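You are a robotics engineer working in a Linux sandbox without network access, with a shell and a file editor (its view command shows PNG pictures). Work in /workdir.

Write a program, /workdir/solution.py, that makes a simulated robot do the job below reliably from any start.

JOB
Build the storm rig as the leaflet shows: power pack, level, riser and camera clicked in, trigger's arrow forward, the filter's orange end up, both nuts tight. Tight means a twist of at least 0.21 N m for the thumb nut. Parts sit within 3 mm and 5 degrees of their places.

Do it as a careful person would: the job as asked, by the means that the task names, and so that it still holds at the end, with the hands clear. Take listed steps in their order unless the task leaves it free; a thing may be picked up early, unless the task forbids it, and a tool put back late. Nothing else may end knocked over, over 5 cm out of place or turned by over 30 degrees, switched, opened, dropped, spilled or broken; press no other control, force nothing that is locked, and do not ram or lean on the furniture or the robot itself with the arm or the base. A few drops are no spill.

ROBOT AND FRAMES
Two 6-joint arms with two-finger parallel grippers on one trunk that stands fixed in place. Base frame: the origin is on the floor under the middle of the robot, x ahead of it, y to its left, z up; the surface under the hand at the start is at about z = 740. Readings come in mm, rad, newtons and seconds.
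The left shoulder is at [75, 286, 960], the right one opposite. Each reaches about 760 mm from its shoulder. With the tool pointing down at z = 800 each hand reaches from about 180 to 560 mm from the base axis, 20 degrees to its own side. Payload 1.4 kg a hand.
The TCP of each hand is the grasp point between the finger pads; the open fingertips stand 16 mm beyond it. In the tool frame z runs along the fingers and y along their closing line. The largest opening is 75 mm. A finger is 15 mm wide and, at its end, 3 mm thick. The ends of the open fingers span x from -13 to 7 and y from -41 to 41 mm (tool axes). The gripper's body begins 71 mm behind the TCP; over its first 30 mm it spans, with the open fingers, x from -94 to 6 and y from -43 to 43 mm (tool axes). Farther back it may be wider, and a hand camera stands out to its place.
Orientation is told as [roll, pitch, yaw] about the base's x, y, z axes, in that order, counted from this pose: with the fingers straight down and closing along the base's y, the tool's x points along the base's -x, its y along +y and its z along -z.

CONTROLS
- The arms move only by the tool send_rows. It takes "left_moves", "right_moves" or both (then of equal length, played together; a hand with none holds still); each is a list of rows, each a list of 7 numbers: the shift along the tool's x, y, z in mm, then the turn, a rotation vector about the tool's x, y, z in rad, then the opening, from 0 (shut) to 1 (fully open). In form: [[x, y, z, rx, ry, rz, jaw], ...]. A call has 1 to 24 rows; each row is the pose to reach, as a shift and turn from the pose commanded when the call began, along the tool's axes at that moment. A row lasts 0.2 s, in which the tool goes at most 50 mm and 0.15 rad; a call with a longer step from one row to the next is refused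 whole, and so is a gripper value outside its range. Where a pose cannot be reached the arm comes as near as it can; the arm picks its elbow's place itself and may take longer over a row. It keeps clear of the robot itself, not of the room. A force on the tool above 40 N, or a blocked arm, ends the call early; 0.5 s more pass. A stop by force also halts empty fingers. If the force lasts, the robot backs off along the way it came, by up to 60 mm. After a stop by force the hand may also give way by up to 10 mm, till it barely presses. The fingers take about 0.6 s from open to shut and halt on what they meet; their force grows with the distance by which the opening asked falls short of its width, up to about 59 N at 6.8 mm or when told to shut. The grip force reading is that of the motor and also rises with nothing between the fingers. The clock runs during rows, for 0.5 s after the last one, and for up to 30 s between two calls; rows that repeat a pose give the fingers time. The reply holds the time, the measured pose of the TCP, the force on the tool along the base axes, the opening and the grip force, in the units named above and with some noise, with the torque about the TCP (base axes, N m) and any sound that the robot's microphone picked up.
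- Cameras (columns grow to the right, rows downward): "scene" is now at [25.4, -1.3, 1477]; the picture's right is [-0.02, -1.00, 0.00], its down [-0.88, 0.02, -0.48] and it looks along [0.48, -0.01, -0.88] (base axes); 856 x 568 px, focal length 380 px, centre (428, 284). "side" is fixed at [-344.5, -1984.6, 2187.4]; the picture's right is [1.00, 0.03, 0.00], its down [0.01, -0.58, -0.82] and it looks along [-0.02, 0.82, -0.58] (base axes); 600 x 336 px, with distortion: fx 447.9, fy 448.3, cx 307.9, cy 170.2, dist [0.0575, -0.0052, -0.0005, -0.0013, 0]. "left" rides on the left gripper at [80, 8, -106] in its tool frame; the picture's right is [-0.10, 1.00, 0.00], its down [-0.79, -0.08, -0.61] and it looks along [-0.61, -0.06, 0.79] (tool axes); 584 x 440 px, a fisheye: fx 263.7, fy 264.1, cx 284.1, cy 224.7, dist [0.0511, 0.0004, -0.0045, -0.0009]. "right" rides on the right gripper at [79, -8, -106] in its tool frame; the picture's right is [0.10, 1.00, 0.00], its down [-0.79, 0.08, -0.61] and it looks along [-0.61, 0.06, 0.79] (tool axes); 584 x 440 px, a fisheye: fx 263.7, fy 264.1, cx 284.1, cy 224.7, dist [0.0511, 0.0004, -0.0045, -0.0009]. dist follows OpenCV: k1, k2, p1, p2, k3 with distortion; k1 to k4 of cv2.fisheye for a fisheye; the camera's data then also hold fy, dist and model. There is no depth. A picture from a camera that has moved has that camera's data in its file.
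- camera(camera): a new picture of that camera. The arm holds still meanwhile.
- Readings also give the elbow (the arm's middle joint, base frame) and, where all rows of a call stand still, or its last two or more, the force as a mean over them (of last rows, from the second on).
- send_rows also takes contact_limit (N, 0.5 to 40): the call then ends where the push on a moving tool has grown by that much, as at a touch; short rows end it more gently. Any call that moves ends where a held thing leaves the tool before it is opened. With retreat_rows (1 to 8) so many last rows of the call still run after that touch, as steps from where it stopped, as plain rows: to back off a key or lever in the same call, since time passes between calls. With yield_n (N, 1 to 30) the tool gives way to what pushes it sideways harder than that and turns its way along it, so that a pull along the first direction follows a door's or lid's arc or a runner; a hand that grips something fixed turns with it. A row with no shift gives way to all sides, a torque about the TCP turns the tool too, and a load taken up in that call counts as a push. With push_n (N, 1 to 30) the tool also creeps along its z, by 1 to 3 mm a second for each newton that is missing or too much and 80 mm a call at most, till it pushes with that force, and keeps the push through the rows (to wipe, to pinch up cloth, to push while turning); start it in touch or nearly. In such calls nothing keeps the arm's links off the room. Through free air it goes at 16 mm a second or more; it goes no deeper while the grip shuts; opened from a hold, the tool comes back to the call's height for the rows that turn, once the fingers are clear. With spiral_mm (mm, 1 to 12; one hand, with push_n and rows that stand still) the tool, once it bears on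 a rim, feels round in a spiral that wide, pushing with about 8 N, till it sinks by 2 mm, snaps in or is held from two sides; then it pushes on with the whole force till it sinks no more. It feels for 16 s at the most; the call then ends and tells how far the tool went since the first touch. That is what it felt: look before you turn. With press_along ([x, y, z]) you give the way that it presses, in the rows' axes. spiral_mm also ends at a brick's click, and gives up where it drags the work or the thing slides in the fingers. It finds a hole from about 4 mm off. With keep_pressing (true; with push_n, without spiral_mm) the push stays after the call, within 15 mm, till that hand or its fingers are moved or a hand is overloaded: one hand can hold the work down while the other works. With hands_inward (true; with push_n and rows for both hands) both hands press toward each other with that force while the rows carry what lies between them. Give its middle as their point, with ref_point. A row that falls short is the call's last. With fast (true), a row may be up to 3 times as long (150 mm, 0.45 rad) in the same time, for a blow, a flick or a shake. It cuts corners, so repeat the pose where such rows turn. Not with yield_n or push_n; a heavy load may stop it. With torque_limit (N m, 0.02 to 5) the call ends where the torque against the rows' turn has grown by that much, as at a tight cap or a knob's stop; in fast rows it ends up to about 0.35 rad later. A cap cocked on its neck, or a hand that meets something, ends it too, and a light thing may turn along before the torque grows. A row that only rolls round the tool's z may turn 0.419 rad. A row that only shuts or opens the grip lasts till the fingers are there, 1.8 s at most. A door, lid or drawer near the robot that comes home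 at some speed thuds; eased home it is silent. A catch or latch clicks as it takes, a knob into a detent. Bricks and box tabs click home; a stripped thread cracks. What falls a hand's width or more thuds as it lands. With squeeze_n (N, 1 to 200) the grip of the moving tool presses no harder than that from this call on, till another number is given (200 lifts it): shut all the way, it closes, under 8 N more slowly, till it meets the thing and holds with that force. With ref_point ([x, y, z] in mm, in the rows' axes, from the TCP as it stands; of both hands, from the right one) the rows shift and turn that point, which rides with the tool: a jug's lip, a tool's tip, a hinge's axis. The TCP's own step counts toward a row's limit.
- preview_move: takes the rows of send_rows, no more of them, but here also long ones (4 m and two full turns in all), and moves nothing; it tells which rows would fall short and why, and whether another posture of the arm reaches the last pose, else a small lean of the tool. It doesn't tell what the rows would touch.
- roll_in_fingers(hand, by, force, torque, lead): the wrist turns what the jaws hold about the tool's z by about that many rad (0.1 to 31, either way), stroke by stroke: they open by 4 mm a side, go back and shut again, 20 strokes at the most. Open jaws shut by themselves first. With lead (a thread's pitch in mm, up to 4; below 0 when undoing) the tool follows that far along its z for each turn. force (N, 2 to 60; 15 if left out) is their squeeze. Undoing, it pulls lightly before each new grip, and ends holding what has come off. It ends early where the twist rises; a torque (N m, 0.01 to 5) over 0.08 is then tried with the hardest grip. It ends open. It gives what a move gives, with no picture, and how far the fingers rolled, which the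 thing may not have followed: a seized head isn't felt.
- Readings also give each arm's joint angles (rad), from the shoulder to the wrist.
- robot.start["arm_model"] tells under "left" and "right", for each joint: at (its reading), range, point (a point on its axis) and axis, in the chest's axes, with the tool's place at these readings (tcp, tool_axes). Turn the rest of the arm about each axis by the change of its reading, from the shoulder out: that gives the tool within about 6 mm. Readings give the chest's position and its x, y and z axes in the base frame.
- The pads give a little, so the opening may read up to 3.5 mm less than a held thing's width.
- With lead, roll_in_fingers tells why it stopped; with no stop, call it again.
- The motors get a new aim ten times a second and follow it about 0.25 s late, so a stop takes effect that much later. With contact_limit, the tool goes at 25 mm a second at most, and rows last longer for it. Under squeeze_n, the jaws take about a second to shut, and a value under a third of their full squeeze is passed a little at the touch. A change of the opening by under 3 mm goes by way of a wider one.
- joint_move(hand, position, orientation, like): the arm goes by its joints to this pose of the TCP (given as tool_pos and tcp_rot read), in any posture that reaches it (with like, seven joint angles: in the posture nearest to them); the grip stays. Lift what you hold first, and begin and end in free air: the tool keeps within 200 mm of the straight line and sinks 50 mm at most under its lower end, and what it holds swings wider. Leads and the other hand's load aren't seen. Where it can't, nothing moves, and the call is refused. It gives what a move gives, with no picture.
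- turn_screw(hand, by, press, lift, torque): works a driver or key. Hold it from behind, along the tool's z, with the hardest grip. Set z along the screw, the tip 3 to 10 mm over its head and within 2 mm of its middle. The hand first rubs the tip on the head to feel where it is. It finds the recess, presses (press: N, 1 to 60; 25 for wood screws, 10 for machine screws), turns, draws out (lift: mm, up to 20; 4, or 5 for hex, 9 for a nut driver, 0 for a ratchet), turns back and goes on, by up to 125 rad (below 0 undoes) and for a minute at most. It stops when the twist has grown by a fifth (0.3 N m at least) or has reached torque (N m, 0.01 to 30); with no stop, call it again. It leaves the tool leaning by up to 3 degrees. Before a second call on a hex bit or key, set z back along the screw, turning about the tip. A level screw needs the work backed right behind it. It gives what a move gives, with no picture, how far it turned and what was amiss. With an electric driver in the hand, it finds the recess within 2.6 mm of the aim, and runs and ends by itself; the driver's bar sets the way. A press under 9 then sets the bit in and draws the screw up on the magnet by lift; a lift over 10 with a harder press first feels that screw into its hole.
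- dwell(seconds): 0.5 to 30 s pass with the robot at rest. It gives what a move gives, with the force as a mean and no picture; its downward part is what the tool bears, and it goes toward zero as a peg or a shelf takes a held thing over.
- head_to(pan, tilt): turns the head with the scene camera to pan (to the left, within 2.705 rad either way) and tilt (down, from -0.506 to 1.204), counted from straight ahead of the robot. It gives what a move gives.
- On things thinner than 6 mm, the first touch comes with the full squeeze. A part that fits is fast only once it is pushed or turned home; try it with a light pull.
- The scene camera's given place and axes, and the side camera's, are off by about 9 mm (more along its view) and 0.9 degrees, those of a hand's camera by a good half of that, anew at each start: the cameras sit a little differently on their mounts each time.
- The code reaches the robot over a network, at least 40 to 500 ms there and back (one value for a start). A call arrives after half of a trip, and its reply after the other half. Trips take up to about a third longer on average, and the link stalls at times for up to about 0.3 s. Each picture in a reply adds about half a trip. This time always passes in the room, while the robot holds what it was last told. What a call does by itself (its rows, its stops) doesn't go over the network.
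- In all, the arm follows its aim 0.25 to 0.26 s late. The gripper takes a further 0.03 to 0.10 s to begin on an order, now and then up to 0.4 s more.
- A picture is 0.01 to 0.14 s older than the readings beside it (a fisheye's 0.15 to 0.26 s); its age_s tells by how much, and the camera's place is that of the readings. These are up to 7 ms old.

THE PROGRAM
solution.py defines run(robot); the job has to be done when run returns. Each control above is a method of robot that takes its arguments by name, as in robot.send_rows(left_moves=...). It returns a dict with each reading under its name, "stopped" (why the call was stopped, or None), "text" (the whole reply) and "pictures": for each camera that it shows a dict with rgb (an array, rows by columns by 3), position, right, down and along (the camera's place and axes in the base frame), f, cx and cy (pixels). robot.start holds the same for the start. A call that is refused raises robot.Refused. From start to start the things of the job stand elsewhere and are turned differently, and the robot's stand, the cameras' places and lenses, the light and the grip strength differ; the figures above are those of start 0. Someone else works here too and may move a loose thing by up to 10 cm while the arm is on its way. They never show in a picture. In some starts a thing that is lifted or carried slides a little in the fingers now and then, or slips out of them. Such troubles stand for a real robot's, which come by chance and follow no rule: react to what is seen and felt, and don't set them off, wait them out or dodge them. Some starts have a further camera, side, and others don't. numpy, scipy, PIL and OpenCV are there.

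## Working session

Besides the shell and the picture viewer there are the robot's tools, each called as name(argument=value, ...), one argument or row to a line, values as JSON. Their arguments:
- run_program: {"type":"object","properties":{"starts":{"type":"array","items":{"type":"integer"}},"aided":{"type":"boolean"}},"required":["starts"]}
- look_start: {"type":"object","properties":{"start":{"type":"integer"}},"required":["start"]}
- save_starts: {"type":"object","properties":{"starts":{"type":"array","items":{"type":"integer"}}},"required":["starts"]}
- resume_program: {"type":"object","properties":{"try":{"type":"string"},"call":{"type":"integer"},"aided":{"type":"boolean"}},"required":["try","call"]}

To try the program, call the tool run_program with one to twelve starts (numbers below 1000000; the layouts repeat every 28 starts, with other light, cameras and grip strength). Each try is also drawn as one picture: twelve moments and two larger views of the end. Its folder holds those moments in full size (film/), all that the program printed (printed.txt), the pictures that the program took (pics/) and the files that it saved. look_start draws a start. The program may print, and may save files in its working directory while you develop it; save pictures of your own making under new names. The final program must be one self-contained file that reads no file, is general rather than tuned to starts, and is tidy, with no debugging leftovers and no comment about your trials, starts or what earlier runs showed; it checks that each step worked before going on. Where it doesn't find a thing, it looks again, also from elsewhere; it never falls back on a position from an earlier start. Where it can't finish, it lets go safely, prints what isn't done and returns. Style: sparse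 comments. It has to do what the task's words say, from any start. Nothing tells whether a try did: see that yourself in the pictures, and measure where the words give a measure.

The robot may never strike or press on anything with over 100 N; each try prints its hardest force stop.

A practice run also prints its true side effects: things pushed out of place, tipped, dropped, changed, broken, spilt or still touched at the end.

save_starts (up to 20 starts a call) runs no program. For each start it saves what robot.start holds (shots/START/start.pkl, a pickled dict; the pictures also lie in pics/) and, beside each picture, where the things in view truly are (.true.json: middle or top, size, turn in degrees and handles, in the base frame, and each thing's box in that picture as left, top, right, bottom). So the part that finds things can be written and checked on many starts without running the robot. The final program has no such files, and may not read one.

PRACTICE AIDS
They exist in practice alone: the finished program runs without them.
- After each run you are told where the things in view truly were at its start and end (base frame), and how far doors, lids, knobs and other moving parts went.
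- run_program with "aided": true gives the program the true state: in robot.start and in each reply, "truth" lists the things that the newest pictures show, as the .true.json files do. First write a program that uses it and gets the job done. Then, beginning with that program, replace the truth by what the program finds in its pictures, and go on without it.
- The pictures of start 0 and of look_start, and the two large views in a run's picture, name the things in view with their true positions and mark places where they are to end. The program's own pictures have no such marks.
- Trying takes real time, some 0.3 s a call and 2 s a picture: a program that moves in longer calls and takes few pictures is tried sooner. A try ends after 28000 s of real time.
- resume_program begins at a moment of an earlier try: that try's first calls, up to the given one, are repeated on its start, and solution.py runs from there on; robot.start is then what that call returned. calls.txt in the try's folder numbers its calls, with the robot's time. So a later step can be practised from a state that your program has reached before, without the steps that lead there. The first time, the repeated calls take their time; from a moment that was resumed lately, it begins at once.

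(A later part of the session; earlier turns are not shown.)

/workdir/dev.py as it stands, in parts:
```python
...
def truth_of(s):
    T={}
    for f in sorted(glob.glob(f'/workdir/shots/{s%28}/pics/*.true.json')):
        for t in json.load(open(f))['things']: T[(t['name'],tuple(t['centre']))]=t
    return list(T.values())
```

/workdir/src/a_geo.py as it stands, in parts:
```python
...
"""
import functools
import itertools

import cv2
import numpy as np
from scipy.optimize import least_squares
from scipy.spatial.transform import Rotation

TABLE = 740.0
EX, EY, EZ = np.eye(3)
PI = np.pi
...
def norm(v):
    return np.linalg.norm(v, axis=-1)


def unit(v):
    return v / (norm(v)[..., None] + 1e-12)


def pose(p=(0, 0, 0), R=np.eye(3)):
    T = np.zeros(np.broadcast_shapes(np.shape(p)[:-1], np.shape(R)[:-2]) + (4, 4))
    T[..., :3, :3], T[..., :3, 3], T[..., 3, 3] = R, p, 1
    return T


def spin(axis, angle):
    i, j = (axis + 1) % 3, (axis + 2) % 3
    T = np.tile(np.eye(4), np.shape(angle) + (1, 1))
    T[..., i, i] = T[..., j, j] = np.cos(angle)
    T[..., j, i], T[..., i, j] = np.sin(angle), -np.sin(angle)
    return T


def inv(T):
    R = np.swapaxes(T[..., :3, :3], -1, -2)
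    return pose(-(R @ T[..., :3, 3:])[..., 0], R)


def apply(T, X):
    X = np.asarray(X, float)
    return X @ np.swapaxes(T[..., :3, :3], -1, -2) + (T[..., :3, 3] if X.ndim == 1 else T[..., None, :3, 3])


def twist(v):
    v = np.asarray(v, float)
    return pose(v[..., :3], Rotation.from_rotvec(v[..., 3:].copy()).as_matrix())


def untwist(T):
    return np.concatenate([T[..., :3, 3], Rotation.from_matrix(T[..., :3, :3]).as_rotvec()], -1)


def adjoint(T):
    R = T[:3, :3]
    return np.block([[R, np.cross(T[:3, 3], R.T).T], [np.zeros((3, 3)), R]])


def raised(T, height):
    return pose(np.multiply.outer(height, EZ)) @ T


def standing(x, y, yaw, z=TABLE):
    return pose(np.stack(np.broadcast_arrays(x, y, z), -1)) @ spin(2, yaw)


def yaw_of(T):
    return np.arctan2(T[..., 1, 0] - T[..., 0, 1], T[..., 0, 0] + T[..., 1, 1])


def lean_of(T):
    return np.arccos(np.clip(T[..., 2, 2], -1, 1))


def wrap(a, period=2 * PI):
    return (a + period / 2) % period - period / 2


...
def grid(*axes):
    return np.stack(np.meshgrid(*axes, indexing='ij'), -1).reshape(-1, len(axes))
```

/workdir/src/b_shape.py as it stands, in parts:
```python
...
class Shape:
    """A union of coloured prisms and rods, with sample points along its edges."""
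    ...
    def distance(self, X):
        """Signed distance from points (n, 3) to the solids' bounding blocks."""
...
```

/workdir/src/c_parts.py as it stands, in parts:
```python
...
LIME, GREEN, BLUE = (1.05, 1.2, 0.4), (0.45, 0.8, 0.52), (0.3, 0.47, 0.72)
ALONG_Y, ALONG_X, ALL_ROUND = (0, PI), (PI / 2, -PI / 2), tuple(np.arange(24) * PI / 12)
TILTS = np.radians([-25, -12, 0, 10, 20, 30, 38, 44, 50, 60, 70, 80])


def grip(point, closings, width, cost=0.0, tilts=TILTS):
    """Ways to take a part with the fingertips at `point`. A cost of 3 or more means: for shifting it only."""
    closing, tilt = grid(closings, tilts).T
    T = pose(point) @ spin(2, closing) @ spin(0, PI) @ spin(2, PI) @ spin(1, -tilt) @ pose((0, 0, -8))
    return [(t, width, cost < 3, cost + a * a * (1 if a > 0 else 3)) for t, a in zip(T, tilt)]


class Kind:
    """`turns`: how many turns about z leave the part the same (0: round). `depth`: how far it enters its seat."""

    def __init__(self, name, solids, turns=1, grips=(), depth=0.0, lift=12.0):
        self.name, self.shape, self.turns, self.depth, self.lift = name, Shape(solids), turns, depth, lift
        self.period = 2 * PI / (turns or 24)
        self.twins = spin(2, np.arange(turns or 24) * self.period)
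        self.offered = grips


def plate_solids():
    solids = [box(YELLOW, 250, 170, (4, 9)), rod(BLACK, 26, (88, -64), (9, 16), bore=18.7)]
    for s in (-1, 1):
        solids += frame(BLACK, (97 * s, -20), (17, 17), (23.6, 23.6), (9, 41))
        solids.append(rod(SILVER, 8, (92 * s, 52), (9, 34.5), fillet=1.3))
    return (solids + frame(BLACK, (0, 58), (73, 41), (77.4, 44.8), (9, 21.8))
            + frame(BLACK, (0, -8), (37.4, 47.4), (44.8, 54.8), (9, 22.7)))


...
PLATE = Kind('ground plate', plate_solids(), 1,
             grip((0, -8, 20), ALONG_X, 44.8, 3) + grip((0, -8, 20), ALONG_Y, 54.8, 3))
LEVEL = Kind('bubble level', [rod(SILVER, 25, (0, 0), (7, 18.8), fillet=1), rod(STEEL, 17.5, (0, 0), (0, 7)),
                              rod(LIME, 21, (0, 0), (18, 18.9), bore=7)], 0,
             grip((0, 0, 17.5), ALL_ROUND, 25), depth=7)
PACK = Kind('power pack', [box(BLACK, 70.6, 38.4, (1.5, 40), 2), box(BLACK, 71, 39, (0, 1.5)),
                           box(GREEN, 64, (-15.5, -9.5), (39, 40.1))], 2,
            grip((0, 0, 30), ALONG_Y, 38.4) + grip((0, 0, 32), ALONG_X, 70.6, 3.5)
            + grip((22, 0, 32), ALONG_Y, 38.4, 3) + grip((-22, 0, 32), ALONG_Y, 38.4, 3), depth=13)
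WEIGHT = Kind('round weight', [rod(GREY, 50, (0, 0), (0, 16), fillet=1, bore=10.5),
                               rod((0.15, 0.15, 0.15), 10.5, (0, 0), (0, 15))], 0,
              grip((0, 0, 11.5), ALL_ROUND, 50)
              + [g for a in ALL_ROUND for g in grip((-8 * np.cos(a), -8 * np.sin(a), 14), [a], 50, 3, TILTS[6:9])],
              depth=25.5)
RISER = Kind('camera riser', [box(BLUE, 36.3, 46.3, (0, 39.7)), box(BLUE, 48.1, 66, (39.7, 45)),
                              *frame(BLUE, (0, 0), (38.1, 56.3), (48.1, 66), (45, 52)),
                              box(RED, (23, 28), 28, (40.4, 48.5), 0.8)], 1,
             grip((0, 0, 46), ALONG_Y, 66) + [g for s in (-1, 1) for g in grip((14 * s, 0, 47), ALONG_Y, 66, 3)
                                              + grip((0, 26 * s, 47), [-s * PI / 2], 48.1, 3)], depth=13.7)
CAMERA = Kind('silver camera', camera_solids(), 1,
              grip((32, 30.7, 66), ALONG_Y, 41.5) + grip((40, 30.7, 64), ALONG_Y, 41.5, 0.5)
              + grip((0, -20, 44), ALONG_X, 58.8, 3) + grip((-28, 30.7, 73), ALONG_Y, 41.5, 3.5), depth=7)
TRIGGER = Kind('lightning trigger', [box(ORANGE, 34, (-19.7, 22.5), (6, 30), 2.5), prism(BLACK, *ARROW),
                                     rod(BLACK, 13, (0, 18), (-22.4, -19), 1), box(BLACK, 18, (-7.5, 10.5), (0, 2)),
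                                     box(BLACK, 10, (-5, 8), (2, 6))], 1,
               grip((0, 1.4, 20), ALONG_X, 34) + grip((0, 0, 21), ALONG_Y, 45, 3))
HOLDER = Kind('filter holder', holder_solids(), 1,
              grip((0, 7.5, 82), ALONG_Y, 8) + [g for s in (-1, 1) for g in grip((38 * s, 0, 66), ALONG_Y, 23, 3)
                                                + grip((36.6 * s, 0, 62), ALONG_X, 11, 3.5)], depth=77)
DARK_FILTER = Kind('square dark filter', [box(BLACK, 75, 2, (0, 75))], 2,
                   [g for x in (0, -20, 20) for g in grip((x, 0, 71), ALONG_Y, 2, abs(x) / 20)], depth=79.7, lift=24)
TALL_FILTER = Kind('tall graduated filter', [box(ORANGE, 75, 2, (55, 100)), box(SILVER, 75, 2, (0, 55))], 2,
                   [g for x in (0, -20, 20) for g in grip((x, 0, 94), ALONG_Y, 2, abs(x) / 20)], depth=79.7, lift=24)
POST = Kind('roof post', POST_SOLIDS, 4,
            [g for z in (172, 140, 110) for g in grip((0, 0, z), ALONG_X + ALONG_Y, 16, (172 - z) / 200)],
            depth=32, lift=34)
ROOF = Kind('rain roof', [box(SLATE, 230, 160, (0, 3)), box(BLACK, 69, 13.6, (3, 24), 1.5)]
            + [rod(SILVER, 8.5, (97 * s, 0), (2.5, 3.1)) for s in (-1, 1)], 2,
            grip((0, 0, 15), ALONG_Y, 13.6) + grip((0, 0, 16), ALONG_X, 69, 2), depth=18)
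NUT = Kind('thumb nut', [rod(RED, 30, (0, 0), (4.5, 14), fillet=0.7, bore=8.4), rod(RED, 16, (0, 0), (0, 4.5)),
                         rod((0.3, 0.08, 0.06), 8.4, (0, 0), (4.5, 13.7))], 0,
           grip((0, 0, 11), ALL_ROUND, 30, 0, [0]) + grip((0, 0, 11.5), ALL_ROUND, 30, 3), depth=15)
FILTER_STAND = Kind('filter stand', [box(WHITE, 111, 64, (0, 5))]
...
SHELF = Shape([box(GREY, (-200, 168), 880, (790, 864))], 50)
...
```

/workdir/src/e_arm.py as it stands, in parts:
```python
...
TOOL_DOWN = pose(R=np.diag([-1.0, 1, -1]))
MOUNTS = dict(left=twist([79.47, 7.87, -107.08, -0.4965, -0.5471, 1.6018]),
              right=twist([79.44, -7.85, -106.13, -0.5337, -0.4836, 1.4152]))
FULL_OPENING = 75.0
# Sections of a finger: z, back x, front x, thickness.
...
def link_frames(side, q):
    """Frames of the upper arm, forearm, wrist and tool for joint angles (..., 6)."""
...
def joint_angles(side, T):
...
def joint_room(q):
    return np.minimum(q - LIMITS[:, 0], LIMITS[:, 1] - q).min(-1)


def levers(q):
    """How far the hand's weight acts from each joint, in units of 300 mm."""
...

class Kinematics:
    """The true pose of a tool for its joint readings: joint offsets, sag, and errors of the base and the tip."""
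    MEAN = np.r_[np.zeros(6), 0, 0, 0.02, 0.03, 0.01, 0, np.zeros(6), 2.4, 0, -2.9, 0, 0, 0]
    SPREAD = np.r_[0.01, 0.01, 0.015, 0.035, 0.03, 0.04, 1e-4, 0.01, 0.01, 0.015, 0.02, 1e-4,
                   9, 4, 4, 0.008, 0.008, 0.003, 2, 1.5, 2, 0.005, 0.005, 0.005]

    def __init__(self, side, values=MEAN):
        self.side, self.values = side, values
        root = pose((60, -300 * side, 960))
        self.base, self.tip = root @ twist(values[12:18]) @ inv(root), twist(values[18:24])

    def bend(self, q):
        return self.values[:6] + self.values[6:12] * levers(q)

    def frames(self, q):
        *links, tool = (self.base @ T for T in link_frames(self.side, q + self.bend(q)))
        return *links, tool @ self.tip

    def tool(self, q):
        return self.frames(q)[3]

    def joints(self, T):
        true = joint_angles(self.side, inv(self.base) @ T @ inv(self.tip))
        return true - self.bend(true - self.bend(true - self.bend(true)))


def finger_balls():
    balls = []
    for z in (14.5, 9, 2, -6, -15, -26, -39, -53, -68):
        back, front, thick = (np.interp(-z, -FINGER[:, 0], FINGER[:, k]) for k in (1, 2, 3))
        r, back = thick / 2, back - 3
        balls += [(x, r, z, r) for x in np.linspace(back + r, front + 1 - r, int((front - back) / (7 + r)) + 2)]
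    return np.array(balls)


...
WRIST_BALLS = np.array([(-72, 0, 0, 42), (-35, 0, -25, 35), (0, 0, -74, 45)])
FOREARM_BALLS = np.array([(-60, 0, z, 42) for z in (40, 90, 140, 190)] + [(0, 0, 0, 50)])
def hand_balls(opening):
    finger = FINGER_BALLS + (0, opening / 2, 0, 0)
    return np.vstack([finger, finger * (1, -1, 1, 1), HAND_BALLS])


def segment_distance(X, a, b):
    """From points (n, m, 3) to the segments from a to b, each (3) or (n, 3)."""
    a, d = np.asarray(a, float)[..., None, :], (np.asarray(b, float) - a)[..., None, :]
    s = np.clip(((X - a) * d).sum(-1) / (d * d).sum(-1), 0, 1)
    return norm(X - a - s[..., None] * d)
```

```bash
cd /workdir && python - <<'E'
import re
s=open('src/a_geo.py').read()
s=s.replace("import functools\nimport itertools\n","import itertools\nfrom collections import namedtuple\nfrom functools import lru_cache\n").replace("from scipy.optimize import least_squares\n","from scipy.linalg import block_diag\nfrom scipy.sparse.csgraph import dijkstra\n")
open('src/a_geo.py','w').write(s)
s=open('src/e_arm.py').read()
a=s.index('class Kinematics'); b=s.index('def finger_balls')
s=s[:a]+'''class Kinematics:
    """The true pose of a tool for its joint readings."""
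    OFFSET, SAG, BASE, TIP, SLACK, LOAD = (slice(k, k + 6) for k in range(0, 36, 6))
    MEAN = np.r_[np.zeros(6), 0, 0, 0.02, 0.03, 0.01, 0, np.zeros(6), 2.4, 0, -2.9, np.zeros(15)]
    SPREAD = np.r_[0.01, 0.01, 0.015, 0.035, 0.03, 0.04, 0, 0.01, 0.01, 0.015, 0.02, 0,
                   9, 4, 4, 0.008, 0.008, 0.003, 2, 1.5, 2, 0.005, 0.005, 0.005, np.full(6, 0.002), np.zeros(6)]

    def __init__(self, side, values):
        self.side, self.values = side, values
        root = pose((60, -300 * side, 960))
        self.base, self.tip = root @ twist(values[..., self.BASE]) @ inv(root), twist(values[..., self.TIP])

    def bend(self, q):
        v = self.values
        return v[..., self.OFFSET] + v[..., self.SLACK] + (v[..., self.SAG] + v[..., self.LOAD]) * levers(q)

    def frames(self, q):
        *links, tool = (self.base @ T for T in link_frames(self.side, q + self.bend(q)))
        return *links, tool @ self.tip

    def joints(self, T):
        true = joint_angles(self.side, inv(self.base) @ T @ inv(self.tip))
        return true - self.bend(true - self.bend(true - self.bend(true)))


'''+s[b:]
a=s.index('MOUNTS = '); b=s.index('FULL_OPENING')
s=s[:a]+s[b:]
open('src/e_arm.py','w').write(s)

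s=open('src/c_parts.py').read()
a=s.index('def grip('); b=s.index('def plate_solids')
s=s[:a]+'''def grip(point, closings, width, cost=0.0, tilts=TILTS):
    """Ways to take a part with the fingertips at `point`. A cost of 3 or more means: for shifting it only."""
    closing, tilt = grid(closings, tilts).T
    T = pose(point) @ spin(2, closing) @ spin(0, PI) @ spin(2, PI) @ spin(1, -tilt) @ pose((0, 0, -8))
    return [Grip(t, width, cost < 3, cost + a * a * (1 if a > 0 else 3)) for t, a in zip(T, tilt)]


class Kind:
    """A sort of thing. Its grips are given but for its symmetry.

    turns: how many turns about z leave it the same (0: round); entry: where it begins to enter its seat;
    lift: how high it comes free; drop: how far over its seat the fingers have to leave it.
    """

    def __init__(self, name, solids, turns=1, grips=(), entry=0.0, lift=10.0, drop=0.0, mass=0.05):
        self.name, self.shape, self.grips, self.lift, self.drop, self.mass = name, Shape(solids), grips, lift, drop, mass
        self.entry = entry * EZ if np.isscalar(entry) else np.array(entry, float)
        self.round, self.period = not turns, 2 * PI / (turns or 24)
        self.twins = spin(2, np.arange(turns or 24) * self.period)


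'''+s[b:]
s=s.replace("ALONG_Y, ALONG_X, ALL_ROUND = (0, PI), (PI / 2, -PI / 2), tuple(np.arange(24) * PI / 12)","ALONG_Y, ALONG_X = (0, PI), (PI / 2, -PI / 2)")
s=s.replace("TILTS = np","Grip = namedtuple('Grip', 'T width fine cost')\nTILTS = np")
s=s.replace("depth=","entry=")
s=s.replace("grip((0, 0, 17.5), ALL_ROUND, 25)","grip((0, 0, 17.5), [0], 25)")
s=s.replace("""grip((0, 0, 30), ALONG_Y, 38.4) + grip((0, 0, 32), ALONG_X, 70.6, 3.5)
            + grip((22, 0, 32), ALONG_Y, 38.4, 3) + grip((-22, 0, 32), ALONG_Y, 38.4, 3), entry=13)""","""grip((0, 0, 30), [0], 38.4) + grip((22, 0, 32), ALONG_Y, 38.4, 3) + grip((0, 0, 32), [PI / 2], 70.6, 4),
            entry=13, mass=0.2)""")
s=s.replace("""grip((0, 0, 11.5), ALL_ROUND, 50)
              + [g for a in ALL_ROUND for g in grip((-8 * np.cos(a), -8 * np.sin(a), 14), [a], 50, 3, TILTS[6:9])],
              entry=25.5)""","""grip((0, 0, 11.5), [0], 50) + grip((-4, 0, 14), [0], 50, 3, TILTS[6:9]), entry=25.5, mass=0.25)""")
s=s.replace("ALONG_Y, 41.5, 3.5), entry=7)","ALONG_Y, 41.5, 3.5), entry=7,\n              mass=0.5)")
s=s.replace("grip((0, 0, 21), ALONG_Y, 45, 3))","grip((0, 0, 21), ALONG_Y, 45, 3), entry=(0, 22, 0))")
s=s.replace("[g for x in (0, -20, 20) for g in grip((x, 0, 71), ALONG_Y, 2, abs(x) / 20)], entry=79.7, lift=24)","[g for x in (0, -20, 20) for g in grip((x, 0, 71), [0], 2, abs(x) / 20)], entry=79.7, lift=24,\n                   drop=22)")
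s=s.replace("grip((x, 0, 94), ALONG_Y, 2,","grip((x, 0, 94), [0], 2,")
s=s.replace("grip((0, 0, z), ALONG_X + ALONG_Y, 16,","grip((0, 0, z), [0], 16,")
s=s.replace("grip((0, 0, 15), ALONG_Y, 13.6) + grip((0, 0, 16), ALONG_X, 69, 2)","grip((0, 0, 15), [0], 13.6) + grip((0, 0, 16), [PI / 2], 69, 2)")
s=s.replace("grip((0, 0, 11), ALL_ROUND, 30, 0, [0]) + grip((0, 0, 11.5), ALL_ROUND, 30, 3)","grip((0, 0, 11), [0], 30, 0, [0]) + grip((0, 0, 11.5), [0], 30, 3)")
open('src/c_parts.py','w').write(s)
E
cat > src/f_belief.py <<'E'
# ---------------------------------------------------------------- what the robot believes

class Belief:
    """A Kalman filter over the small errors of every frame: arms, cameras and things."""

    def __init__(self):
        self.frames, self.P = [], np.zeros((0, 0))

    def add(self, frame, spread):
        first = len(self.P)
        self.frames.append(frame)
        self.P = block_diag(self.P, np.diag(np.square(spread)))
        return np.arange(first, len(self.P))

    def relation(self, frame, base=None):
        """How the errors move `frame` against `base`, along the frame's own axes."""
        return adjoint(inv(frame.T)) @ (frame.jacobian() - (base.jacobian() if base else 0))

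    def spread(self, frame, base=None):
        H = self.relation(frame, base)
        return H @ self.P @ H.T

    def correct(self, H, prior, shift, posterior):
        """Takes in that the quantity H, expected within `prior`, lies at `shift`, within `posterior`."""
        gain = self.P @ H.T @ np.linalg.inv(prior)
        self.P -= gain @ (prior - posterior) @ gain.T
        self.P = (self.P + self.P.T) / 2
        change = gain @ shift
        for frame in self.frames:
            frame.nudge(change[frame.slot])

    def measure(self, H, miss, noise):
        S, N = H @ self.P @ H.T, np.diag(np.square(noise))
        self.correct(H, S + N, miss, 0 * N)

    def loosen(self, slot, spread, keep=1.0):
        keep = np.broadcast_to(keep, len(slot))
        self.P[slot] *= keep[:, None]
        self.P[:, slot] *= keep
        self.P[slot, slot] += np.square(spread)


class Frame:
    """A pose on a parent frame, or in the room."""

    def __init__(self, belief, local, spread, parent=None):
        self.belief, self.local, self.parent = belief, local, parent
        self.slot = belief.add(self, spread)

    @property
    def T(self):
        return self.parent.T @ self.local if self.parent else self.local

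    def jacobian(self):
        J = self.parent.jacobian() if self.parent else np.zeros((6, len(self.belief.P)))
        J[:, self.slot] += adjoint(self.T)
        return J

    def nudge(self, change):
        self.local = self.local @ twist(change)

    def reset(self, parent, local, spread):
        self.parent, self.local = parent, local
        self.belief.loosen(self.slot, spread, keep=0)

    def hand_over(self, parent, spread):
        H, P = self.belief.relation(self, parent), self.belief.P
        P[self.slot] = H @ P
        P[:, self.slot] = P @ H.T
        self.parent, self.local = parent, inv(parent.T) @ self.T if parent else self.T
        self.belief.loosen(self.slot, spread)

    def rides_on(self, other):
        return self is other or isinstance(self.parent, Frame) and self.parent.rides_on(other) or self.parent is other


class Thing(Frame):
    def __init__(self, belief, kind):
        super().__init__(belief, np.eye(4), np.zeros(6))
        self.kind, self.shape = kind, kind.shape
        self.known = self.examined = self.seated = False

    def doubt(self):
        """By how much its outside may lie off, in mm."""
        v = np.diag(self.belief.spread(self))
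        return 1.5 * np.sqrt(v[:2].max() + (0 if self.kind.round else v[5] * self.shape.hi[:2].max() ** 2))


class Arm:
    def __init__(self, belief, name):
        self.belief, self.name, self.side = belief, name, 1 if name == 'right' else -1
        self.kin = Kinematics(self.side, Kinematics.MEAN)
        self.slot = belief.add(self, Kinematics.SPREAD)
        self.q, self.opening, self.jaw = np.zeros(6), FULL_OPENING, FULL_OPENING
        self.held = self.camera = None
        self.nudge(0)

    def nudge(self, change):
        self.kin = Kinematics(self.side, self.kin.values + change)
        self.T, self.rates = self.kin.frames(self.q)[3], None

    def jacobian(self):
        if self.rates is None:
            others = Kinematics(self.side, self.kin.values + 1e-5 * np.eye(len(self.slot)))
            self.rates = untwist(others.frames(self.q)[3] @ inv(self.T)).T / 1e-5
        J = np.zeros((6, len(self.belief.P)))
        J[:, self.slot] = self.rates
        return J

    def forget(self, part, keep, spread):
        change = np.zeros(len(self.slot))
        change[part] = self.kin.values[part] * (keep - 1)
        self.belief.loosen(self.slot[part], spread, keep)
        self.nudge(change)

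    def read(self, told):
        """Takes a new reading of the tool's pose. The play in a joint changes as the joint turns."""
        q = joint_angles(self.side, told)
        keep, self.q = np.exp(-np.abs(q - self.q) / 0.03), q
        self.forget(Kinematics.SLACK, keep, Kinematics.SPREAD[Kinematics.SLACK] * np.sqrt(1 - keep ** 2))

    def bear(self, mass):
        self.forget(Kinematics.LOAD, 0.0, 0.015 * mass * (Kinematics.SPREAD[Kinematics.SAG] > 0))

    def told(self, q):
        return link_frames(self.side, q)[3]


E
cat > src/g_plan.py <<'E'
# ---------------------------------------------------------------- planning

Way = namedtuple('Way', 'cost arm grip')
BACK_OFF, HOVER, CRUISE = 55.0, 10.0, 18.0


def open_for(grip, play=9.0):
    return min(FULL_OPENING, grip.width + 2 * play)


@lru_cache(None)
def usable_grips(kind):
    """The grips at which the hand touches the part with its pads alone."""
    def free(grip, opening, backs, least):
        balls = hand_balls(opening)
        X = apply(grip.T @ pose(np.outer(backs, -EZ)), balls[:, :3])
        return (kind.shape.distance(X.reshape(-1, 3)).reshape(len(backs), -1) - balls[:, 3]).min() > least
    return [g for g in kind.grips if free(g, g.width + 1, [0], 0) and free(g, open_for(g), range(0, 60, 8), 1.5)]


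def distances(layout, X, r, horizon=45.0):
    """From balls at X (..., 3) to the table and to a layout: {thing: (pose, doubt)}."""
    shape, r = X.shape[:-1], np.broadcast_to(r, X.shape[:-1]).ravel()
    X = X.reshape(-1, 3)
    d = np.full(len(X), horizon)
    for thing, (T, doubt) in layout.items():
        s = thing.shape
        local = (X - T[:3, 3]) @ T[:3, :3]
        outside = np.maximum(s.lo - local, local - s.hi)
        near = np.flatnonzero(np.maximum(np.maximum(outside[:, 0], outside[:, 1]), outside[:, 2]) - r - doubt < d)
        if len(near):
            d[near] = np.minimum(d[near], s.distance(local[near]) - r[near] - doubt)
    return d.reshape(shape)


def arm_balls(arm, q, opening, load=()):
    """Places (n, m, 3) and radii of the balls that fill the hand, its load, the wrist and the forearm."""
    upper, fore, wrist, tool = arm.kin.frames(q)
    hand = np.vstack([hand_balls(opening), np.c_[np.reshape(load, (-1, 3)), np.zeros(len(load))]])
    groups = ((tool, hand), (wrist, WRIST_BALLS), (fore, FOREARM_BALLS))
    X = np.concatenate([apply(T, B[:, :3]) for T, B in groups], 1)
    return X, np.concatenate([B[:, 3] for _, B in groups]), len(hand), (upper[:, :3, 3], fore[:, :3, 3])


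def clearance(arm, q, opening, layout, load=(), other=None):
    """How far the arm stays from things and from the table, and whether it keeps off the robot."""
    X, r, hand, upper_arm = arm_balls(arm, q, opening, load)
    things, table = distances(layout, X, r).min(1), (X[..., 2] - r).min(1) - TABLE
    own = [SHELF.distance(X.reshape(-1, 3)).reshape(X.shape[:2]) - r,
           segment_distance(X, (-60, 0, 800), (-60, 0, 1600)) - r - 60,
           segment_distance(X[:, :hand], *upper_arm) - r[:hand] - 38]
    own += [segment_distance(X[:, :hand + 1], (60, y, 860), (60, y, 958)) - r[:hand + 1] - 72 for y in (-300, 300)]
    if other is not None:
        frames = other.kin.frames(other.q)
        joints = [f[:3, 3] for f in frames[:3]] + [apply(frames[3], (0, 0, -60))]
        own += [segment_distance(X, a, b) - r - size for a, b, size in zip(joints, joints[1:], (60, 100, 115))]
    return things, table, np.min([d.min(1) for d in own], 0)


def grip_costs(arm, grip, kind, T, layout, offsets, play=9.0):
    """For each twin of a part at T: the cost of holding it by `grip`, also when it is moved by `offsets`."""
    tools = kind.twins @ grip.T
    backs = tools[:, None] @ pose(np.outer([0.35, 0.7, 1], -BACK_OFF * EZ))
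    carried = pose(offsets) @ tools[:, None]
    q = arm.kin.joints(T @ np.concatenate([carried, pose(offsets[0]) @ backs], 1))
    room = joint_room(q).min(1)
    costs, fit = np.full(len(tools), np.inf), np.flatnonzero(room > 0.035)
    if len(fit):
        things, table, own = (d.reshape(len(fit), -1).min(1)
                              for d in clearance(arm, q[fit].reshape(-1, 6), open_for(grip, play), layout))
        cost = grip.cost + 2 * np.clip(1 - room[fit] / 0.35, 0, 1) ** 2 + 3 * np.clip(1 - things / 14, 0, 1) ** 2
        costs[fit] = np.where((things > 1.5) & (table > 1.5) & (own > 0), cost, np.inf)
    return costs


def lift_offsets(kind):
    return np.outer([0, 0.5, 1], (kind.lift + HOVER) * EZ)


def seat_offsets(kind):
    start = kind.entry + HOVER * unit(kind.entry)
    return np.array([kind.drop * EZ, (kind.drop * EZ + start) / 2, start, start + 10 * EZ])


def pick_costs(arm, grip, kind, T, layout):
    return grip_costs(arm, grip, kind, T, layout, lift_offsets(kind))


def seat_costs(arm, grip, kind, T, layout):
    return grip_costs(arm, grip, kind, T, layout, seat_offsets(kind), 4.0)


def ways(costs, arms, kind, T, layout, fine=False):
    """The cost of each (arm, number of a grip) that works at T."""
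    found = {(arm, k): costs(arm, grip, kind, T, layout).min()
             for arm in arms for k, grip in enumerate(usable_grips(kind)) if grip.fine or not fine}
    return {key: cost for key, cost in found.items() if np.isfinite(cost)}


def best_way(kind, first, second):
    both = [Way(first[arm, k] + second[arm, k], arm, usable_grips(kind)[k]) for arm, k in first if (arm, k) in second]
    return min(both, key=lambda way: way.cost, default=None)


def reach_costs(kind, keys, poses, offsets):
    """A quick bound from reach alone: the cost (poses, keys) of each (arm, number of a grip)."""
    costs = np.empty((len(poses), len(keys)))
    for i, (arm, k) in enumerate(keys):
        grip = usable_grips(kind)[k]
        tools = pose(offsets[[0, -1]])[:, None] @ kind.twins[::2 if kind.round else 1] @ grip.T
        room = joint_room(arm.kin.joints(poses[:, None, None] @ tools)).min(1).max(1)
        costs[:, i] = np.where(room > 0.05, grip.cost + 2 * np.clip(1 - room / 0.35, 0, 1) ** 2, np.inf)
    return costs


def without(layout, *things):
    return {t: place for t, place in layout.items() if not any(t.rides_on(thing) for thing in things)}


def footprint(shape):
    points = shape.skin[np.unique(np.round(shape.skin[:, :2] / 16), axis=0, return_index=True)[1]]
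    return points * (1, 1, 0)


def flat_distances(layout, X):
    """From points on the table to the outlines of things seen from above."""
    d = np.full(X.shape[:-1], np.inf)
    for thing, (T, doubt) in layout.items():
        local = (X - T[:3, 3]) @ T[:3, :3]
        outside = np.maximum(thing.shape.lo - local, local - thing.shape.hi)[..., :2]
        d = np.minimum(d, norm(np.maximum(outside, 0)) + np.minimum(outside.max(-1), 0) - doubt)
    return d


def free_spots(kind, layout, table, rng, count=250):
    """Poses on the table with room around them, and how much."""
    x, y = rng.uniform(np.maximum(table[0], (200, -800)), np.minimum(table[1], (620, 800)), (count * 8, 2)).T
    poses = standing(x, y, rng.uniform(-PI, PI, len(x)))
    X = apply(poses, footprint(kind.shape))
    inside = np.minimum(X[..., :2] - table[0], table[1] - X[..., :2]).min((1, 2))
    room = np.minimum(flat_distances(layout, X).min(1), np.minimum(inside, X[..., 0].min(1) - 190) + 5)
    keep = np.flatnonzero(room > 18)[:count]
    return poses[keep], room[keep]


def stopover(kind, first, second, layout, kept_free, table, rng):
    """A spot on the table that one of the `first` ways can serve and one of the `second` can take from."""
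    spots, room = free_spots(kind, {**layout, **kept_free}, table, rng)
    if not (first and second and len(spots)):
        return None, None
    sides = [sorted(found, key=found.get)[:14] for found in (first, second)]
    bounds = [reach_costs(kind, keys, spots, lift_offsets(kind)) + [found[key] for key in keys]
              for found, keys in zip((first, second), sides)]
    extra = 2 * np.clip(1 - room / 60, 0, 1)
    bound = bounds[0].min(1) + bounds[1].min(1) + extra
    best = np.inf, None, None
    for i in np.argsort(bound)[:25]:
        if bound[i] >= best[0] - 0.5:
            break
        put, take = (best_way(kind, found, {(arm, k): pick_costs(arm, usable_grips(kind)[k], kind, spots[i], layout).min()
                                            for arm, k in (keys[j] for j in np.argsort(b[i])[:4])})
                     for found, keys, b in zip((first, second), sides, bounds))
        if put.cost + take.cost + extra[i] < best[0]:
            best = put.cost + take.cost + extra[i], put._replace(cost=put.cost + take.cost), spots[i]
    return best[1:]


def joint_line(arm, a, b, step=9.0):
    ends = arm.told(np.array([a, b]))
    length = norm(ends[0, :3, 3] - ends[1, :3, 3]) + 150 * norm(b - a)
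    return np.linspace(a, b, int(length / step) + 2)


def route(arm, goal, opening, layout, load, other, rng, floor=TABLE):
    """Joint readings that lead the arm to `goal`, closely spaced, and the room at each; None if there is no way."""
    ends = np.array([arm.q, goal])
    tips = arm.kin.frames(ends)[3]

    def rooms(q):
        things, table, own = clearance(arm, q, opening, layout, load, other)
        return np.stack([things, table + TABLE - floor, own + CRUISE], 1)
    at_ends = rooms(ends)

    def fits(q):
        away = norm(arm.kin.frames(q)[3][:, None, :3, 3] - tips[:, :3, 3])
        needed = np.minimum(CRUISE, (at_ends - 1.5 + 0.25 * np.maximum(away - 10, 0)[..., None]).min(1))
        return (rooms(q) >= needed).all(1)

    for count in (0, 40, 160):
        lifted = [arm.kin.joints(raised(T @ pose((0, 0, -back)), height))
                  for T in tips for back, height in ((0, 30), (0, 70), (0, 130), (50, 0), (90, 40))]
        mixed = ends[0] + rng.uniform(-0.15, 1.15, (count, 1)) * (goal - ends[0])
        mixed += rng.normal(size=(count, 6)) * 0.25 - rng.uniform(size=(count, 1)) * (0, 0.7, 0.3, -0.5, 0, 0)
        nodes = np.vstack([lifted, mixed])
        nodes = nodes[joint_room(nodes) > 0.03]
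        nodes = np.vstack([ends, nodes[fits(nodes)] if len(nodes) else nodes])
        lengths = norm((nodes[:, None] - nodes) * (1, 1, 0.8, 0.5, 0.5, 0.4)) + 0.05
        passed = set()
        for _ in range(40 + 2 * count):
            before = dijkstra(lengths, indices=1, return_predecessors=True)[1]
            if before[0] < 0:
                break
            chain = [0]
            while chain[-1] != 1:
                chain.append(before[chain[-1]])
            for a, b in zip(chain, chain[1:]):
                if (a, b) not in passed and not fits(joint_line(arm, nodes[a], nodes[b])).all():
                    lengths[a, b] = lengths[b, a] = np.inf
                    break
                passed.add((a, b))
            else:
                path = np.vstack([joint_line(arm, nodes[a], nodes[b], 4.0)[1:] for a, b in zip(chain, chain[1:])])
                return path, rooms(path)[:, :2].min(1)
    return None


E
python - <<'E'
exec(open('/workdir/dev.py').read())
for k in (PLATE,LEVEL,PACK,WEIGHT,RISER,CAMERA,TRIGGER,HOLDER,DARK_FILTER,TALL_FILTER,POST,ROOF,NUT):
    u=usable_grips(k); print(k.name,len(k.grips),len(u),sum(g.fine for g in u),len(k.shape.skin),len(k.shape.edges),sorted({round(float(np.degrees(lean_of(g.T@TOOL_DOWN)))) for g in u if g.fine}))
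E
```

```text
ground plate 48 33 0 946 2924 []
bubble level 12 12 12 56 236 [0, 10, 12, 20, 25, 30, 38, 44, 50, 60, 70, 80]
power pack 48 48 12 125 616 [0, 10, 12, 20, 25, 30, 38, 44, 50, 60, 70, 80]
round weight 15 15 12 117 246 [0, 10, 12, 20, 25, 30, 38, 44, 50, 60, 70, 80]
camera riser 96 86 24 223 1028 [0, 10, 12, 20, 25, 30, 38, 44, 50, 60, 70, 80]
silver camera 96 48 31 777 2498 [0, 10, 12, 20, 25, 30, 38, 44, 50, 60, 70, 80]
lightning trigger 48 48 24 83 346 [0, 10, 12, 20, 25, 30, 38, 44, 50, 60, 70, 80]
filter holder 120 70 22 230 2304 [0, 10, 12, 20, 25, 30, 38, 44, 50, 60, 70]
square dark filter 36 36 36 49 296 [0, 10, 12, 20, 25, 30, 38, 44, 50, 60, 70, 80]
tall graduated filter 36 36 36 70 492 [0, 10, 12, 20, 25, 30, 38, 44, 50, 60, 70, 80]
roof post 36 31 31 163 462 [0, 10, 12, 20, 25, 30, 38, 44, 50, 60, 70, 80]
rain roof 24 22 22 600 1008 [0, 10, 12, 20, 25, 30, 38, 44, 50, 60, 70, 80]
thumb nut 13 13 1 94 216 [0]
```

```bash
cd /workdir && cat >> src/g_plan.py <<'E'
def place_on_plate(step):
    _, under, at = STEPS[step]
    return pose(at) if under is None else place_on_plate(under) @ pose(at)


def slide(A, B, steps):
    """Poses on the table that lead from A to B."""
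    s = np.linspace(0, 1, steps)
    x, y, z = (A[:3, 3] + np.outer(s, B[:3, 3] - A[:3, 3])).T
    return standing(x, y, yaw_of(A) + s * wrap(yaw_of(B) - yaw_of(A)), z)


def drag_way(arms, path, layout):
    found = [Way(max(grip_costs(arm, grip, PLATE, T, layout, np.array([0 * EZ, 8 * EZ]))[0] for T in path), arm, grip)
             for arm in arms for grip in usable_grips(PLATE)
             if joint_room(arm.kin.joints(path @ grip.T)).min() > 0.1]
    return min((way for way in found if np.isfinite(way.cost)), key=lambda way: way.cost, default=None)


def wrist_play(arm, seats):
    """Over how many rad the hand can turn a nut at each of these seats."""
    tools = seats[..., None, :, :] @ pose(NUT.entry + 5 * EZ) @ NUT.twins @ usable_grips(NUT)[0].T
    return (joint_room(arm.kin.joints(tools)) > 0.08).sum(-1) * NUT.period


def plate_plan(arms, plate, layout, table):
    """Where the plate should lie for the hands to reach every seat, and which parts lie in its way."""
    here, yaws = plate.T, np.radians([-135, -120, -105, -90, -75, -60, -45])
    x, y, yaw = grid(np.arange(max(table[0][0] + 95, 300), 470, 20), np.arange(-420, 161, 20), [*yaws, yaw_of(here)]).T
    poses = np.vstack([here[None], standing(x, y, yaw)])
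    nuts = [np.max([wrist_play(arm, poses @ place_on_plate(step)) for arm in arms], 0)
            for step in range(len(STEPS)) if STEPS[step][0] is NUT]
    poses, play = poses[np.min(nuts, 0) > 1.9], np.min(nuts, 0)[np.min(nuts, 0) > 1.9]
    paths = np.array([slide(here, T, 9) for T in poses])
    cost = (norm(poses[:, :3, 3] - here[:3, 3]) / 250 + np.abs(wrap(yaw_of(poses) - yaw_of(here)))
            + np.minimum(4, 3 * wrap(yaw_of(poses) + PI / 2) ** 2) + 2 * np.clip(3.4 - play, 0, None))
    moved = norm((poses - here).reshape(-1, 16)) > 0
    corners = apply(poses, grid([-125, 125], [-85, 85], [0]))[..., :2]
    cost[moved & (np.minimum(corners - np.maximum(table[0], (195, -1000)), table[1] - corners).min((1, 2)) < 0)] = np.inf
    in_way = {}
    for thing, (T, doubt) in without(layout, plate).items():
        local = apply(inv(paths[:, 1:]), apply(T, footprint(thing.shape)))
        in_way[thing] = moved & ((np.abs(local[..., :2]) - (125, 85)).max(-1).min((1, 2)) < 10 + doubt)
        shiftable = thing.kind.grips and thing.parent is None
        cost[in_way[thing]] += 1.3 + thing.shape.reach / 60 if shiftable else np.inf
    best = np.argsort(cost + moved)[:70]
    best = best[np.isfinite(cost[best])]
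    cost += moved
    for kind in (HOLDER, TRIGGER, DARK_FILTER, TALL_FILTER, POST, ROOF):
        keys = [(arm, k) for arm in arms for k, grip in enumerate(usable_grips(kind)) if grip.fine]
        steps = [step for step in range(len(STEPS)) if STEPS[step][0] is kind]
        parts = [thing for thing in layout if thing.kind is kind]
        seats = [reach_costs(kind, keys, poses[best] @ place_on_plate(step), seat_offsets(kind)) for step in steps]
        relay = 12 if any(part.parent for part in parts) else 2.5
        picks = [np.minimum(reach_costs(kind, keys, part.T[None], lift_offsets(kind)), relay) for part in parts]
        cost[best] += np.min([sum((a + b).min(1) for a, b in zip(order, seats))
                              for order in itertools.permutations(picks)], 0)
    for i in sorted(best, key=cost.__getitem__):
        blockers = [thing for thing in in_way if in_way[thing][i]]
        if np.isfinite(cost[i]) and (not moved[i] or drag_way(arms, paths[i], without(layout, plate, *blockers))):
            return poses[i], blockers
    return here, []


E
cat > tmp/plan.py <<'E'
exec(open('dev.py').read())
import time
KINDS={k.name:k for k in (PLATE,LEVEL,PACK,WEIGHT,RISER,CAMERA,TRIGGER,HOLDER,DARK_FILTER,TALL_FILTER,POST,ROOF,NUT)}
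def world(s):
    b=Belief(); arms=[Arm(b,'left'),Arm(b,'right')]; things=[]
    for t in truth_of(s):
        if t['name'] not in KINDS: continue
        th=Thing(b,KINDS[t['name']]); T=standing(*t['centre'][:2],np.radians(t['yaw']),t['foot_top_z'][0])
        th.local=T@pose(-th.shape.middle*(1,1,0)); things.append(th)
    for kind,members in ((FILTER_STAND,(DARK_FILTER,TALL_FILTER)),(POST_STAND,(POST,))):
        ms=[t for t in things if t.kind in members]; st=Thing(b,kind); st.local=standing(*np.mean([m.T[:2,3] for m in ms],0),-PI/2); things.append(st)
        for m in ms: m.local=inv(st.T)@m.T; m.parent=st
    pl=[t for t in things if t.kind is PLATE][0]
    fx=[t for t in things if t.kind is FILTER_STAND][0].T[:2,3]
    lf=Thing(b,LEAFLET); lf.local=standing(fx[0]+215,pl.T[1,3]-40,-PI/2); things.append(lf)
    table=np.array([[fx[0]-250,fx[1]-190],[fx[0]+430,fx[1]+930]])
    return b,arms,things,pl,table
def tilt(g): return round(float(np.degrees(lean_of(g.T@TOOL_DOWN))))
def desc(w): return f"{w.arm.name[0]}{tilt(w.grip)}"+('' if w.grip.fine else '*')
PARK={'left':pose((170,480,980))@spin(2,.9)@TOOL_DOWN,'right':pose((170,-480,980))@spin(2,-.9)@TOOL_DOWN}
if __name__=='__main__':
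  for s in map(int,sys.argv[1:]):
    t0=time.time(); rng=np.random.default_rng(0)
    b,arms,things,pl,table=world(s); lay=lambda:{t:(t.T,1.5) for t in things}
    goal,blockers=plate_plan(arms,pl,lay(),table); t1=time.time()-t0
    out=[f"{s}: ({pl.T[0,3]:.0f},{pl.T[1,3]:.0f})->({goal[0,3]:.0f},{goal[1,3]:.0f},{np.degrees(yaw_of(goal)):.0f})"]
    ghosts={Thing(b,PLATE):(T,10) for T in slide(pl.T,goal,6)}
    for th in blockers:
        L=without(lay(),th); first=ways(pick_costs,arms,th.kind,th.T,L)
        second={(a,k):0 for a in arms for k,g in enumerate(usable_grips(th.kind)) if g.fine and g.cost<.6}
        w,spot=stopover(th.kind,first,second,L,ghosts,table,rng)
        if w is None: out.append('!!!SHIFT '+th.kind.name); continue
        th.local=spot; out.append('~'+th.kind.name.split()[-1]+desc(w))
    if goal is not pl.T:
        w=drag_way(arms,slide(pl.T,goal,9),without(lay(),pl)); out.append('drag'+(desc(w) if w else '!!!')); pl.local=goal
    for i,(kind,under,at) in enumerate(STEPS):
        seat=pl.T@place_on_plate(i); opts=[]
        for th in [t for t in things if t.kind is kind and not t.seated]:
            L=without(lay(),th); first=ways(pick_costs,arms,kind,th.T,L); second=ways(seat_costs,arms,kind,seat,L,True)
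            w=best_way(kind,first,second); d=desc(w) if w else ''
            if w is None or w.cost>4:
                w2,spot=stopover(kind,first,second,L,{},table,rng)
                if w2 and (w is None or w2.cost+2<w.cost):
                    w=w2._replace(cost=w2.cost+2); w3=best_way(kind,ways(pick_costs,arms,kind,spot,L),second); d=desc(w2)+'>'+desc(w3)
            opts.append((w.cost if w else 99,d if w else f'!!!{len(first)}/{len(second)}',th))
        c,d,th=min(opts,key=lambda o:o[0]); th.parent=None; th.local=seat; th.seated=True
        out.append(kind.name.split()[-1][:3]+':'+d+(f'[{c:.0f}]' if c>6 else ''))
    print(' '.join(out),f'{t1:.0f}s {time.time()-t0:.0f}s',flush=True)
E
export OMP_NUM_THREADS=1 OPENBLAS_NUM_THREADS=1; (python tmp/plan.py $(seq 0 13) > tmp/o1.txt 2>&1 &  python tmp/plan.py $(seq 14 27) > tmp/o2.txt 2>&1; wait); cat tmp/o1.txt tmp/o2.txt
```

```text
0: (381,-42)->(360,-20,-75) dragr0* lev:r0 pac:!!!0/16[99] wei:l30>l0 wei:l44>r0 ris:r20 cam:r12 tri:r12>r20 hol:r0>r10 fil:r10 fil:r20 pos:l30 pos:l20 roo:l20 nut:!!!8/0[99] nut:!!!0/0[99] 2s 11s
1: (353,-58)->(320,-80,-75) dragl0* lev:l20 pac:r20 wei:l0 wei:l20>r0 ris:r0 cam:r0 tri:r10>r10 hol:r0 fil:r0 fil:r10 pos:l38 pos:l10 roo:l0>l20 nut:!!!1/0[99] nut:!!!8/0[99] 2s 9s
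2: (451,-119)->(370,-20,-75) ~roofl0 dragr0* lev:r0 pac:l50*>r0[12] wei:l30>l0 wei:!!!0/1[99] ris:r0 cam:r20 tri:!!!0/16[99] hol:r0 fil:r10 fil:r20 pos:l30 pos:l20 roo:l20 nut:!!!7/0[99] nut:!!!0/0[99] 2s 10s
3: (440,-218)->(330,-220,-90) ~nutl0 dragr0* lev:r0 pac:r30*>r0[11] wei:l0 wei:!!!0/1[99] ris:r0 cam:r10 tri:!!!0/8[99] hol:r0 fil:r10 fil:r30 pos:l60 pos:l30 roo:r10 nut:!!!8/0[99] nut:!!!8/0[99] 1s 8s
4: (421,-38)->(380,-20,-90) dragr0* lev:l10 pac:r38 wei:l30>l0 wei:l38>r0 ris:r0>r0 cam:r0 tri:r10 hol:r10 fil:r10 fil:r20 pos:l30 pos:l20 roo:l20 nut:!!!0/0[99] nut:!!!5/0[99] 2s 9s
5: (454,-249)->(420,-260,-90) dragr0* lev:r0 pac:r0 wei:l30>r0 wei:r44>r0 ris:r0 cam:r10 tri:r10 hol:r0 fil:r10 fil:r20 pos:r50 pos:l44 roo:r20 nut:!!!9/0[99] nut:!!!2/0[99] 2s 8s
6: (518,-23)->(350,60,-105) ~nutr0 dragr20* lev:r0 pac:r30 wei:l38>l0 wei:!!!0/2[99] ris:r10 cam:r0>r10 tri:r12 hol:r20>r10 fil:r20 fil:r20 pos:l20 pos:l30 roo:l20 nut:!!!14/0[99] nut:!!!8/0[99] 1s 8s
7: (456,-106)->(380,0,-90) !!!SHIFT rain roof dragr0* lev:r0 pac:r44 wei:l0 wei:r44>r0 ris:r0>r0 cam:r44 tri:r30 hol:r10 fil:r10 fil:r38 pos:l30 pos:l30 roo:l20 nut:!!!3/0[99] nut:!!!9/0[99] 1s 9s
8: (355,-50)->(360,-40,-75) dragl0* lev:r12 pac:r0 wei:l0 wei:r0 ris:r10 cam:r0 tri:r10 hol:r0 fil:r10 fil:r10 pos:l30 pos:l10 roo:l20 nut:!!!0/0[99] nut:!!!11/0[99] 2s 9s
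9: (394,-48)->(360,-20,-87) dragr0* lev:r12 pac:r30 wei:l0 wei:r44>r0 ris:r10 cam:r10 tri:r0>r20 hol:r10 fil:r10 fil:r10 pos:l30 pos:l20 roo:l20 nut:!!!4/0[99] nut:!!!0/0[99] 2s 10s
10: (450,-172)->(330,-160,-90) ~nutr0 ~nutl0 dragr0* lev:r0 pac:r12 wei:r30>r0 wei:r38>r0 ris:r0 cam:r0 tri:r38 hol:r30>r0 fil:r10 fil:r20 pos:l50 pos:l30 roo:r20 nut:!!!8/0[99] nut:!!!8/0[99] 2s 9s
11: (421,-90)->(360,-40,-75) ~nutr0 dragr0* lev:r50>r0[6] pac:r30 wei:l0 wei:l44>r0 ris:r12 cam:r0 tri:r20 hol:r0 fil:r10 fil:r10 pos:l30 pos:l20 roo:l20 nut:!!!8/0[99] nut:!!!0/0[99] 2s 10s
12: (417,-122)->(380,-140,-75) dragr0* lev:r0 pac:r44*>r0[12] wei:l30>l0 wei:l30>r0 ris:r0 cam:r0 tri:r38*>r10[10] hol:r0 fil:r0 fil:r10 pos:l50 pos:l20 roo:r20 nut:!!!0/0[99] nut:!!!0/0[99] 2s 9s
13: (451,-112)->(330,-80,-91) ~nutl0 dragr0* lev:r0 pac:r50*>r10[15] wei:l0 wei:r38>r0 ris:r0 cam:r0 tri:r10 hol:r10 fil:r10 fil:r20 pos:l30 pos:l20 roo:l20 nut:!!!8/0[99] nut:!!!8/0[99] 1s 8s
14: (456,-131)->(370,-40,-75) dragr0* lev:r0 pac:r44 wei:l38>l0 wei:!!!0/1[99] ris:r0 cam:r0 tri:r0>r10 hol:r10>r10 fil:r10 fil:r20 pos:l30 pos:l30 roo:l20 nut:!!!13/0[99] nut:!!!6/0[99] 2s 8s
15: (455,-100)->(330,-80,-90) ~levell0 ~nutr0 dragr0* lev:l10 pac:l44 wei:l0 wei:r30>r0 ris:r10 cam:r0 tri:r10 hol:r20>r10 fil:r10 fil:r20 pos:l38 pos:l20 roo:l20 nut:!!!8/0[99] nut:!!!8/0[99] 2s 9s
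16: (359,-117)->(320,-100,-75) dragr0* lev:r12 pac:r44 wei:l0 wei:l0>r0 ris:r0 cam:r0 tri:r10>r10 hol:r0 fil:r0 fil:r10 pos:l38 pos:l10 roo:l20 nut:!!!0/0[99] nut:!!!4/0[99] 2s 9s
17: (463,-132)->(380,0,-90) ~nutl0 ~nutr0 dragr0* lev:r0 pac:!!!0/14[99] wei:l30>l0 wei:r44>r0 ris:r10 cam:r10 tri:r0>r20 hol:!!!0/6[99] fil:r20 fil:r44 pos:l30 pos:l38 roo:l20 nut:!!!8/0[99] nut:!!!8/0[99] 1s 8s
18: (401,-171)->(320,-100,-75) dragr0* lev:r0 pac:r44 wei:l30>r0 wei:r38>r0 ris:r0 cam:r0 tri:r0 hol:r0 fil:r0 fil:r10 pos:l38 pos:l20 roo:l20 nut:!!!10/0[99] nut:!!!16/0[99] 2s 9s
19: (324,-294)->(300,-180,93) dragr0* lev:r12 pac:!!!0/15[99] wei:r0 wei:!!!0/2[99] ris:r0 cam:r10 tri:r20 hol:r30>r0 fil:r10 fil:r20 pos:l20 pos:r30 roo:r10 nut:!!!1/0[99] nut:!!!0/0[99] 2s 9s
20: (405,0)->(360,20,-90) ~nutr0 dragl0* lev:r0 pac:r30 wei:l0 wei:!!!0/2[99] ris:r0 cam:r10 tri:r50>l20 hol:r10 fil:r10 fil:r20 pos:l20 pos:l20 roo:l20 nut:!!!9/0[99] nut:!!!0/0[99] 2s 10s
21: (359,-131)->(340,-120,-75) dragr0* lev:r0 pac:r30 wei:l0 wei:l30>r0 ris:r0 cam:r0 tri:r25*>r0[10] hol:r0 fil:r0 fil:r10 pos:l44 pos:l20 roo:l30 nut:!!!2/0[99] nut:!!!0/0[99] 2s 10s
22: (427,-275)->(400,-240,-97) dragr0* lev:r30 pac:r0 wei:l12>r0 wei:l30>r0 ris:r20 cam:r0 tri:r10 hol:r38>r0 fil:r10 fil:r20 pos:r50 pos:l44 roo:r20 nut:!!!7/0[99] nut:!!!0/0[99] 2s 8s
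23: (427,-69)->(360,-20,-75) dragr0* lev:r0 pac:r0 wei:l38>l0 wei:r38>r0 ris:r0 cam:r0 tri:r30 hol:r0 fil:r10 fil:r20 pos:l30 pos:l20 roo:l20 nut:!!!0/0[99] nut:!!!4/0[99] 2s 9s
24: (419,-38)->(330,-40,-91) dragr0* lev:r0 pac:!!!0/13[99] wei:r44>l0 wei:!!!0/1[99] ris:r0>r0 cam:r20>r0 tri:r10 hol:r10 fil:r10 fil:r10 pos:l30 pos:l20 roo:l20 nut:!!!15/0[99] nut:!!!8/0[99] 2s 9s
25: (355,-122)->(340,-140,-92) dragr0* lev:r30 pac:r30 wei:l0 wei:l20>r0 ris:r0 cam:r30>r0 tri:r20 hol:r10 fil:r0 fil:r10 pos:l50 pos:l20 roo:r20 nut:!!!5/0[99] nut:!!!15/0[99] 2s 10s
26: (517,-157)->(380,-140,-87) ~nutr0 dragr0* lev:r0 pac:r0 wei:l0 wei:!!!0/1[99] ris:!!!0/20[99] cam:r38>r0 tri:r10 hol:!!!0/6[99] fil:r20 fil:r44 pos:l50 pos:l38 roo:l38 nut:!!!1/0[99] nut:!!!8/0[99] 1s 6s
27: (539,-139)->(380,-20,-87) ~weightr38 ~nutr0 dragr10* lev:r0 pac:!!!0/15[99] wei:r0 wei:!!!0/1[99] ris:r10 cam:r10 tri:r10 hol:r30>r10 fil:r20 fil:r44 pos:l30 pos:l38 roo:l20 nut:!!!8/0[99] nut:!!!8/0[99] 1s 7s
```

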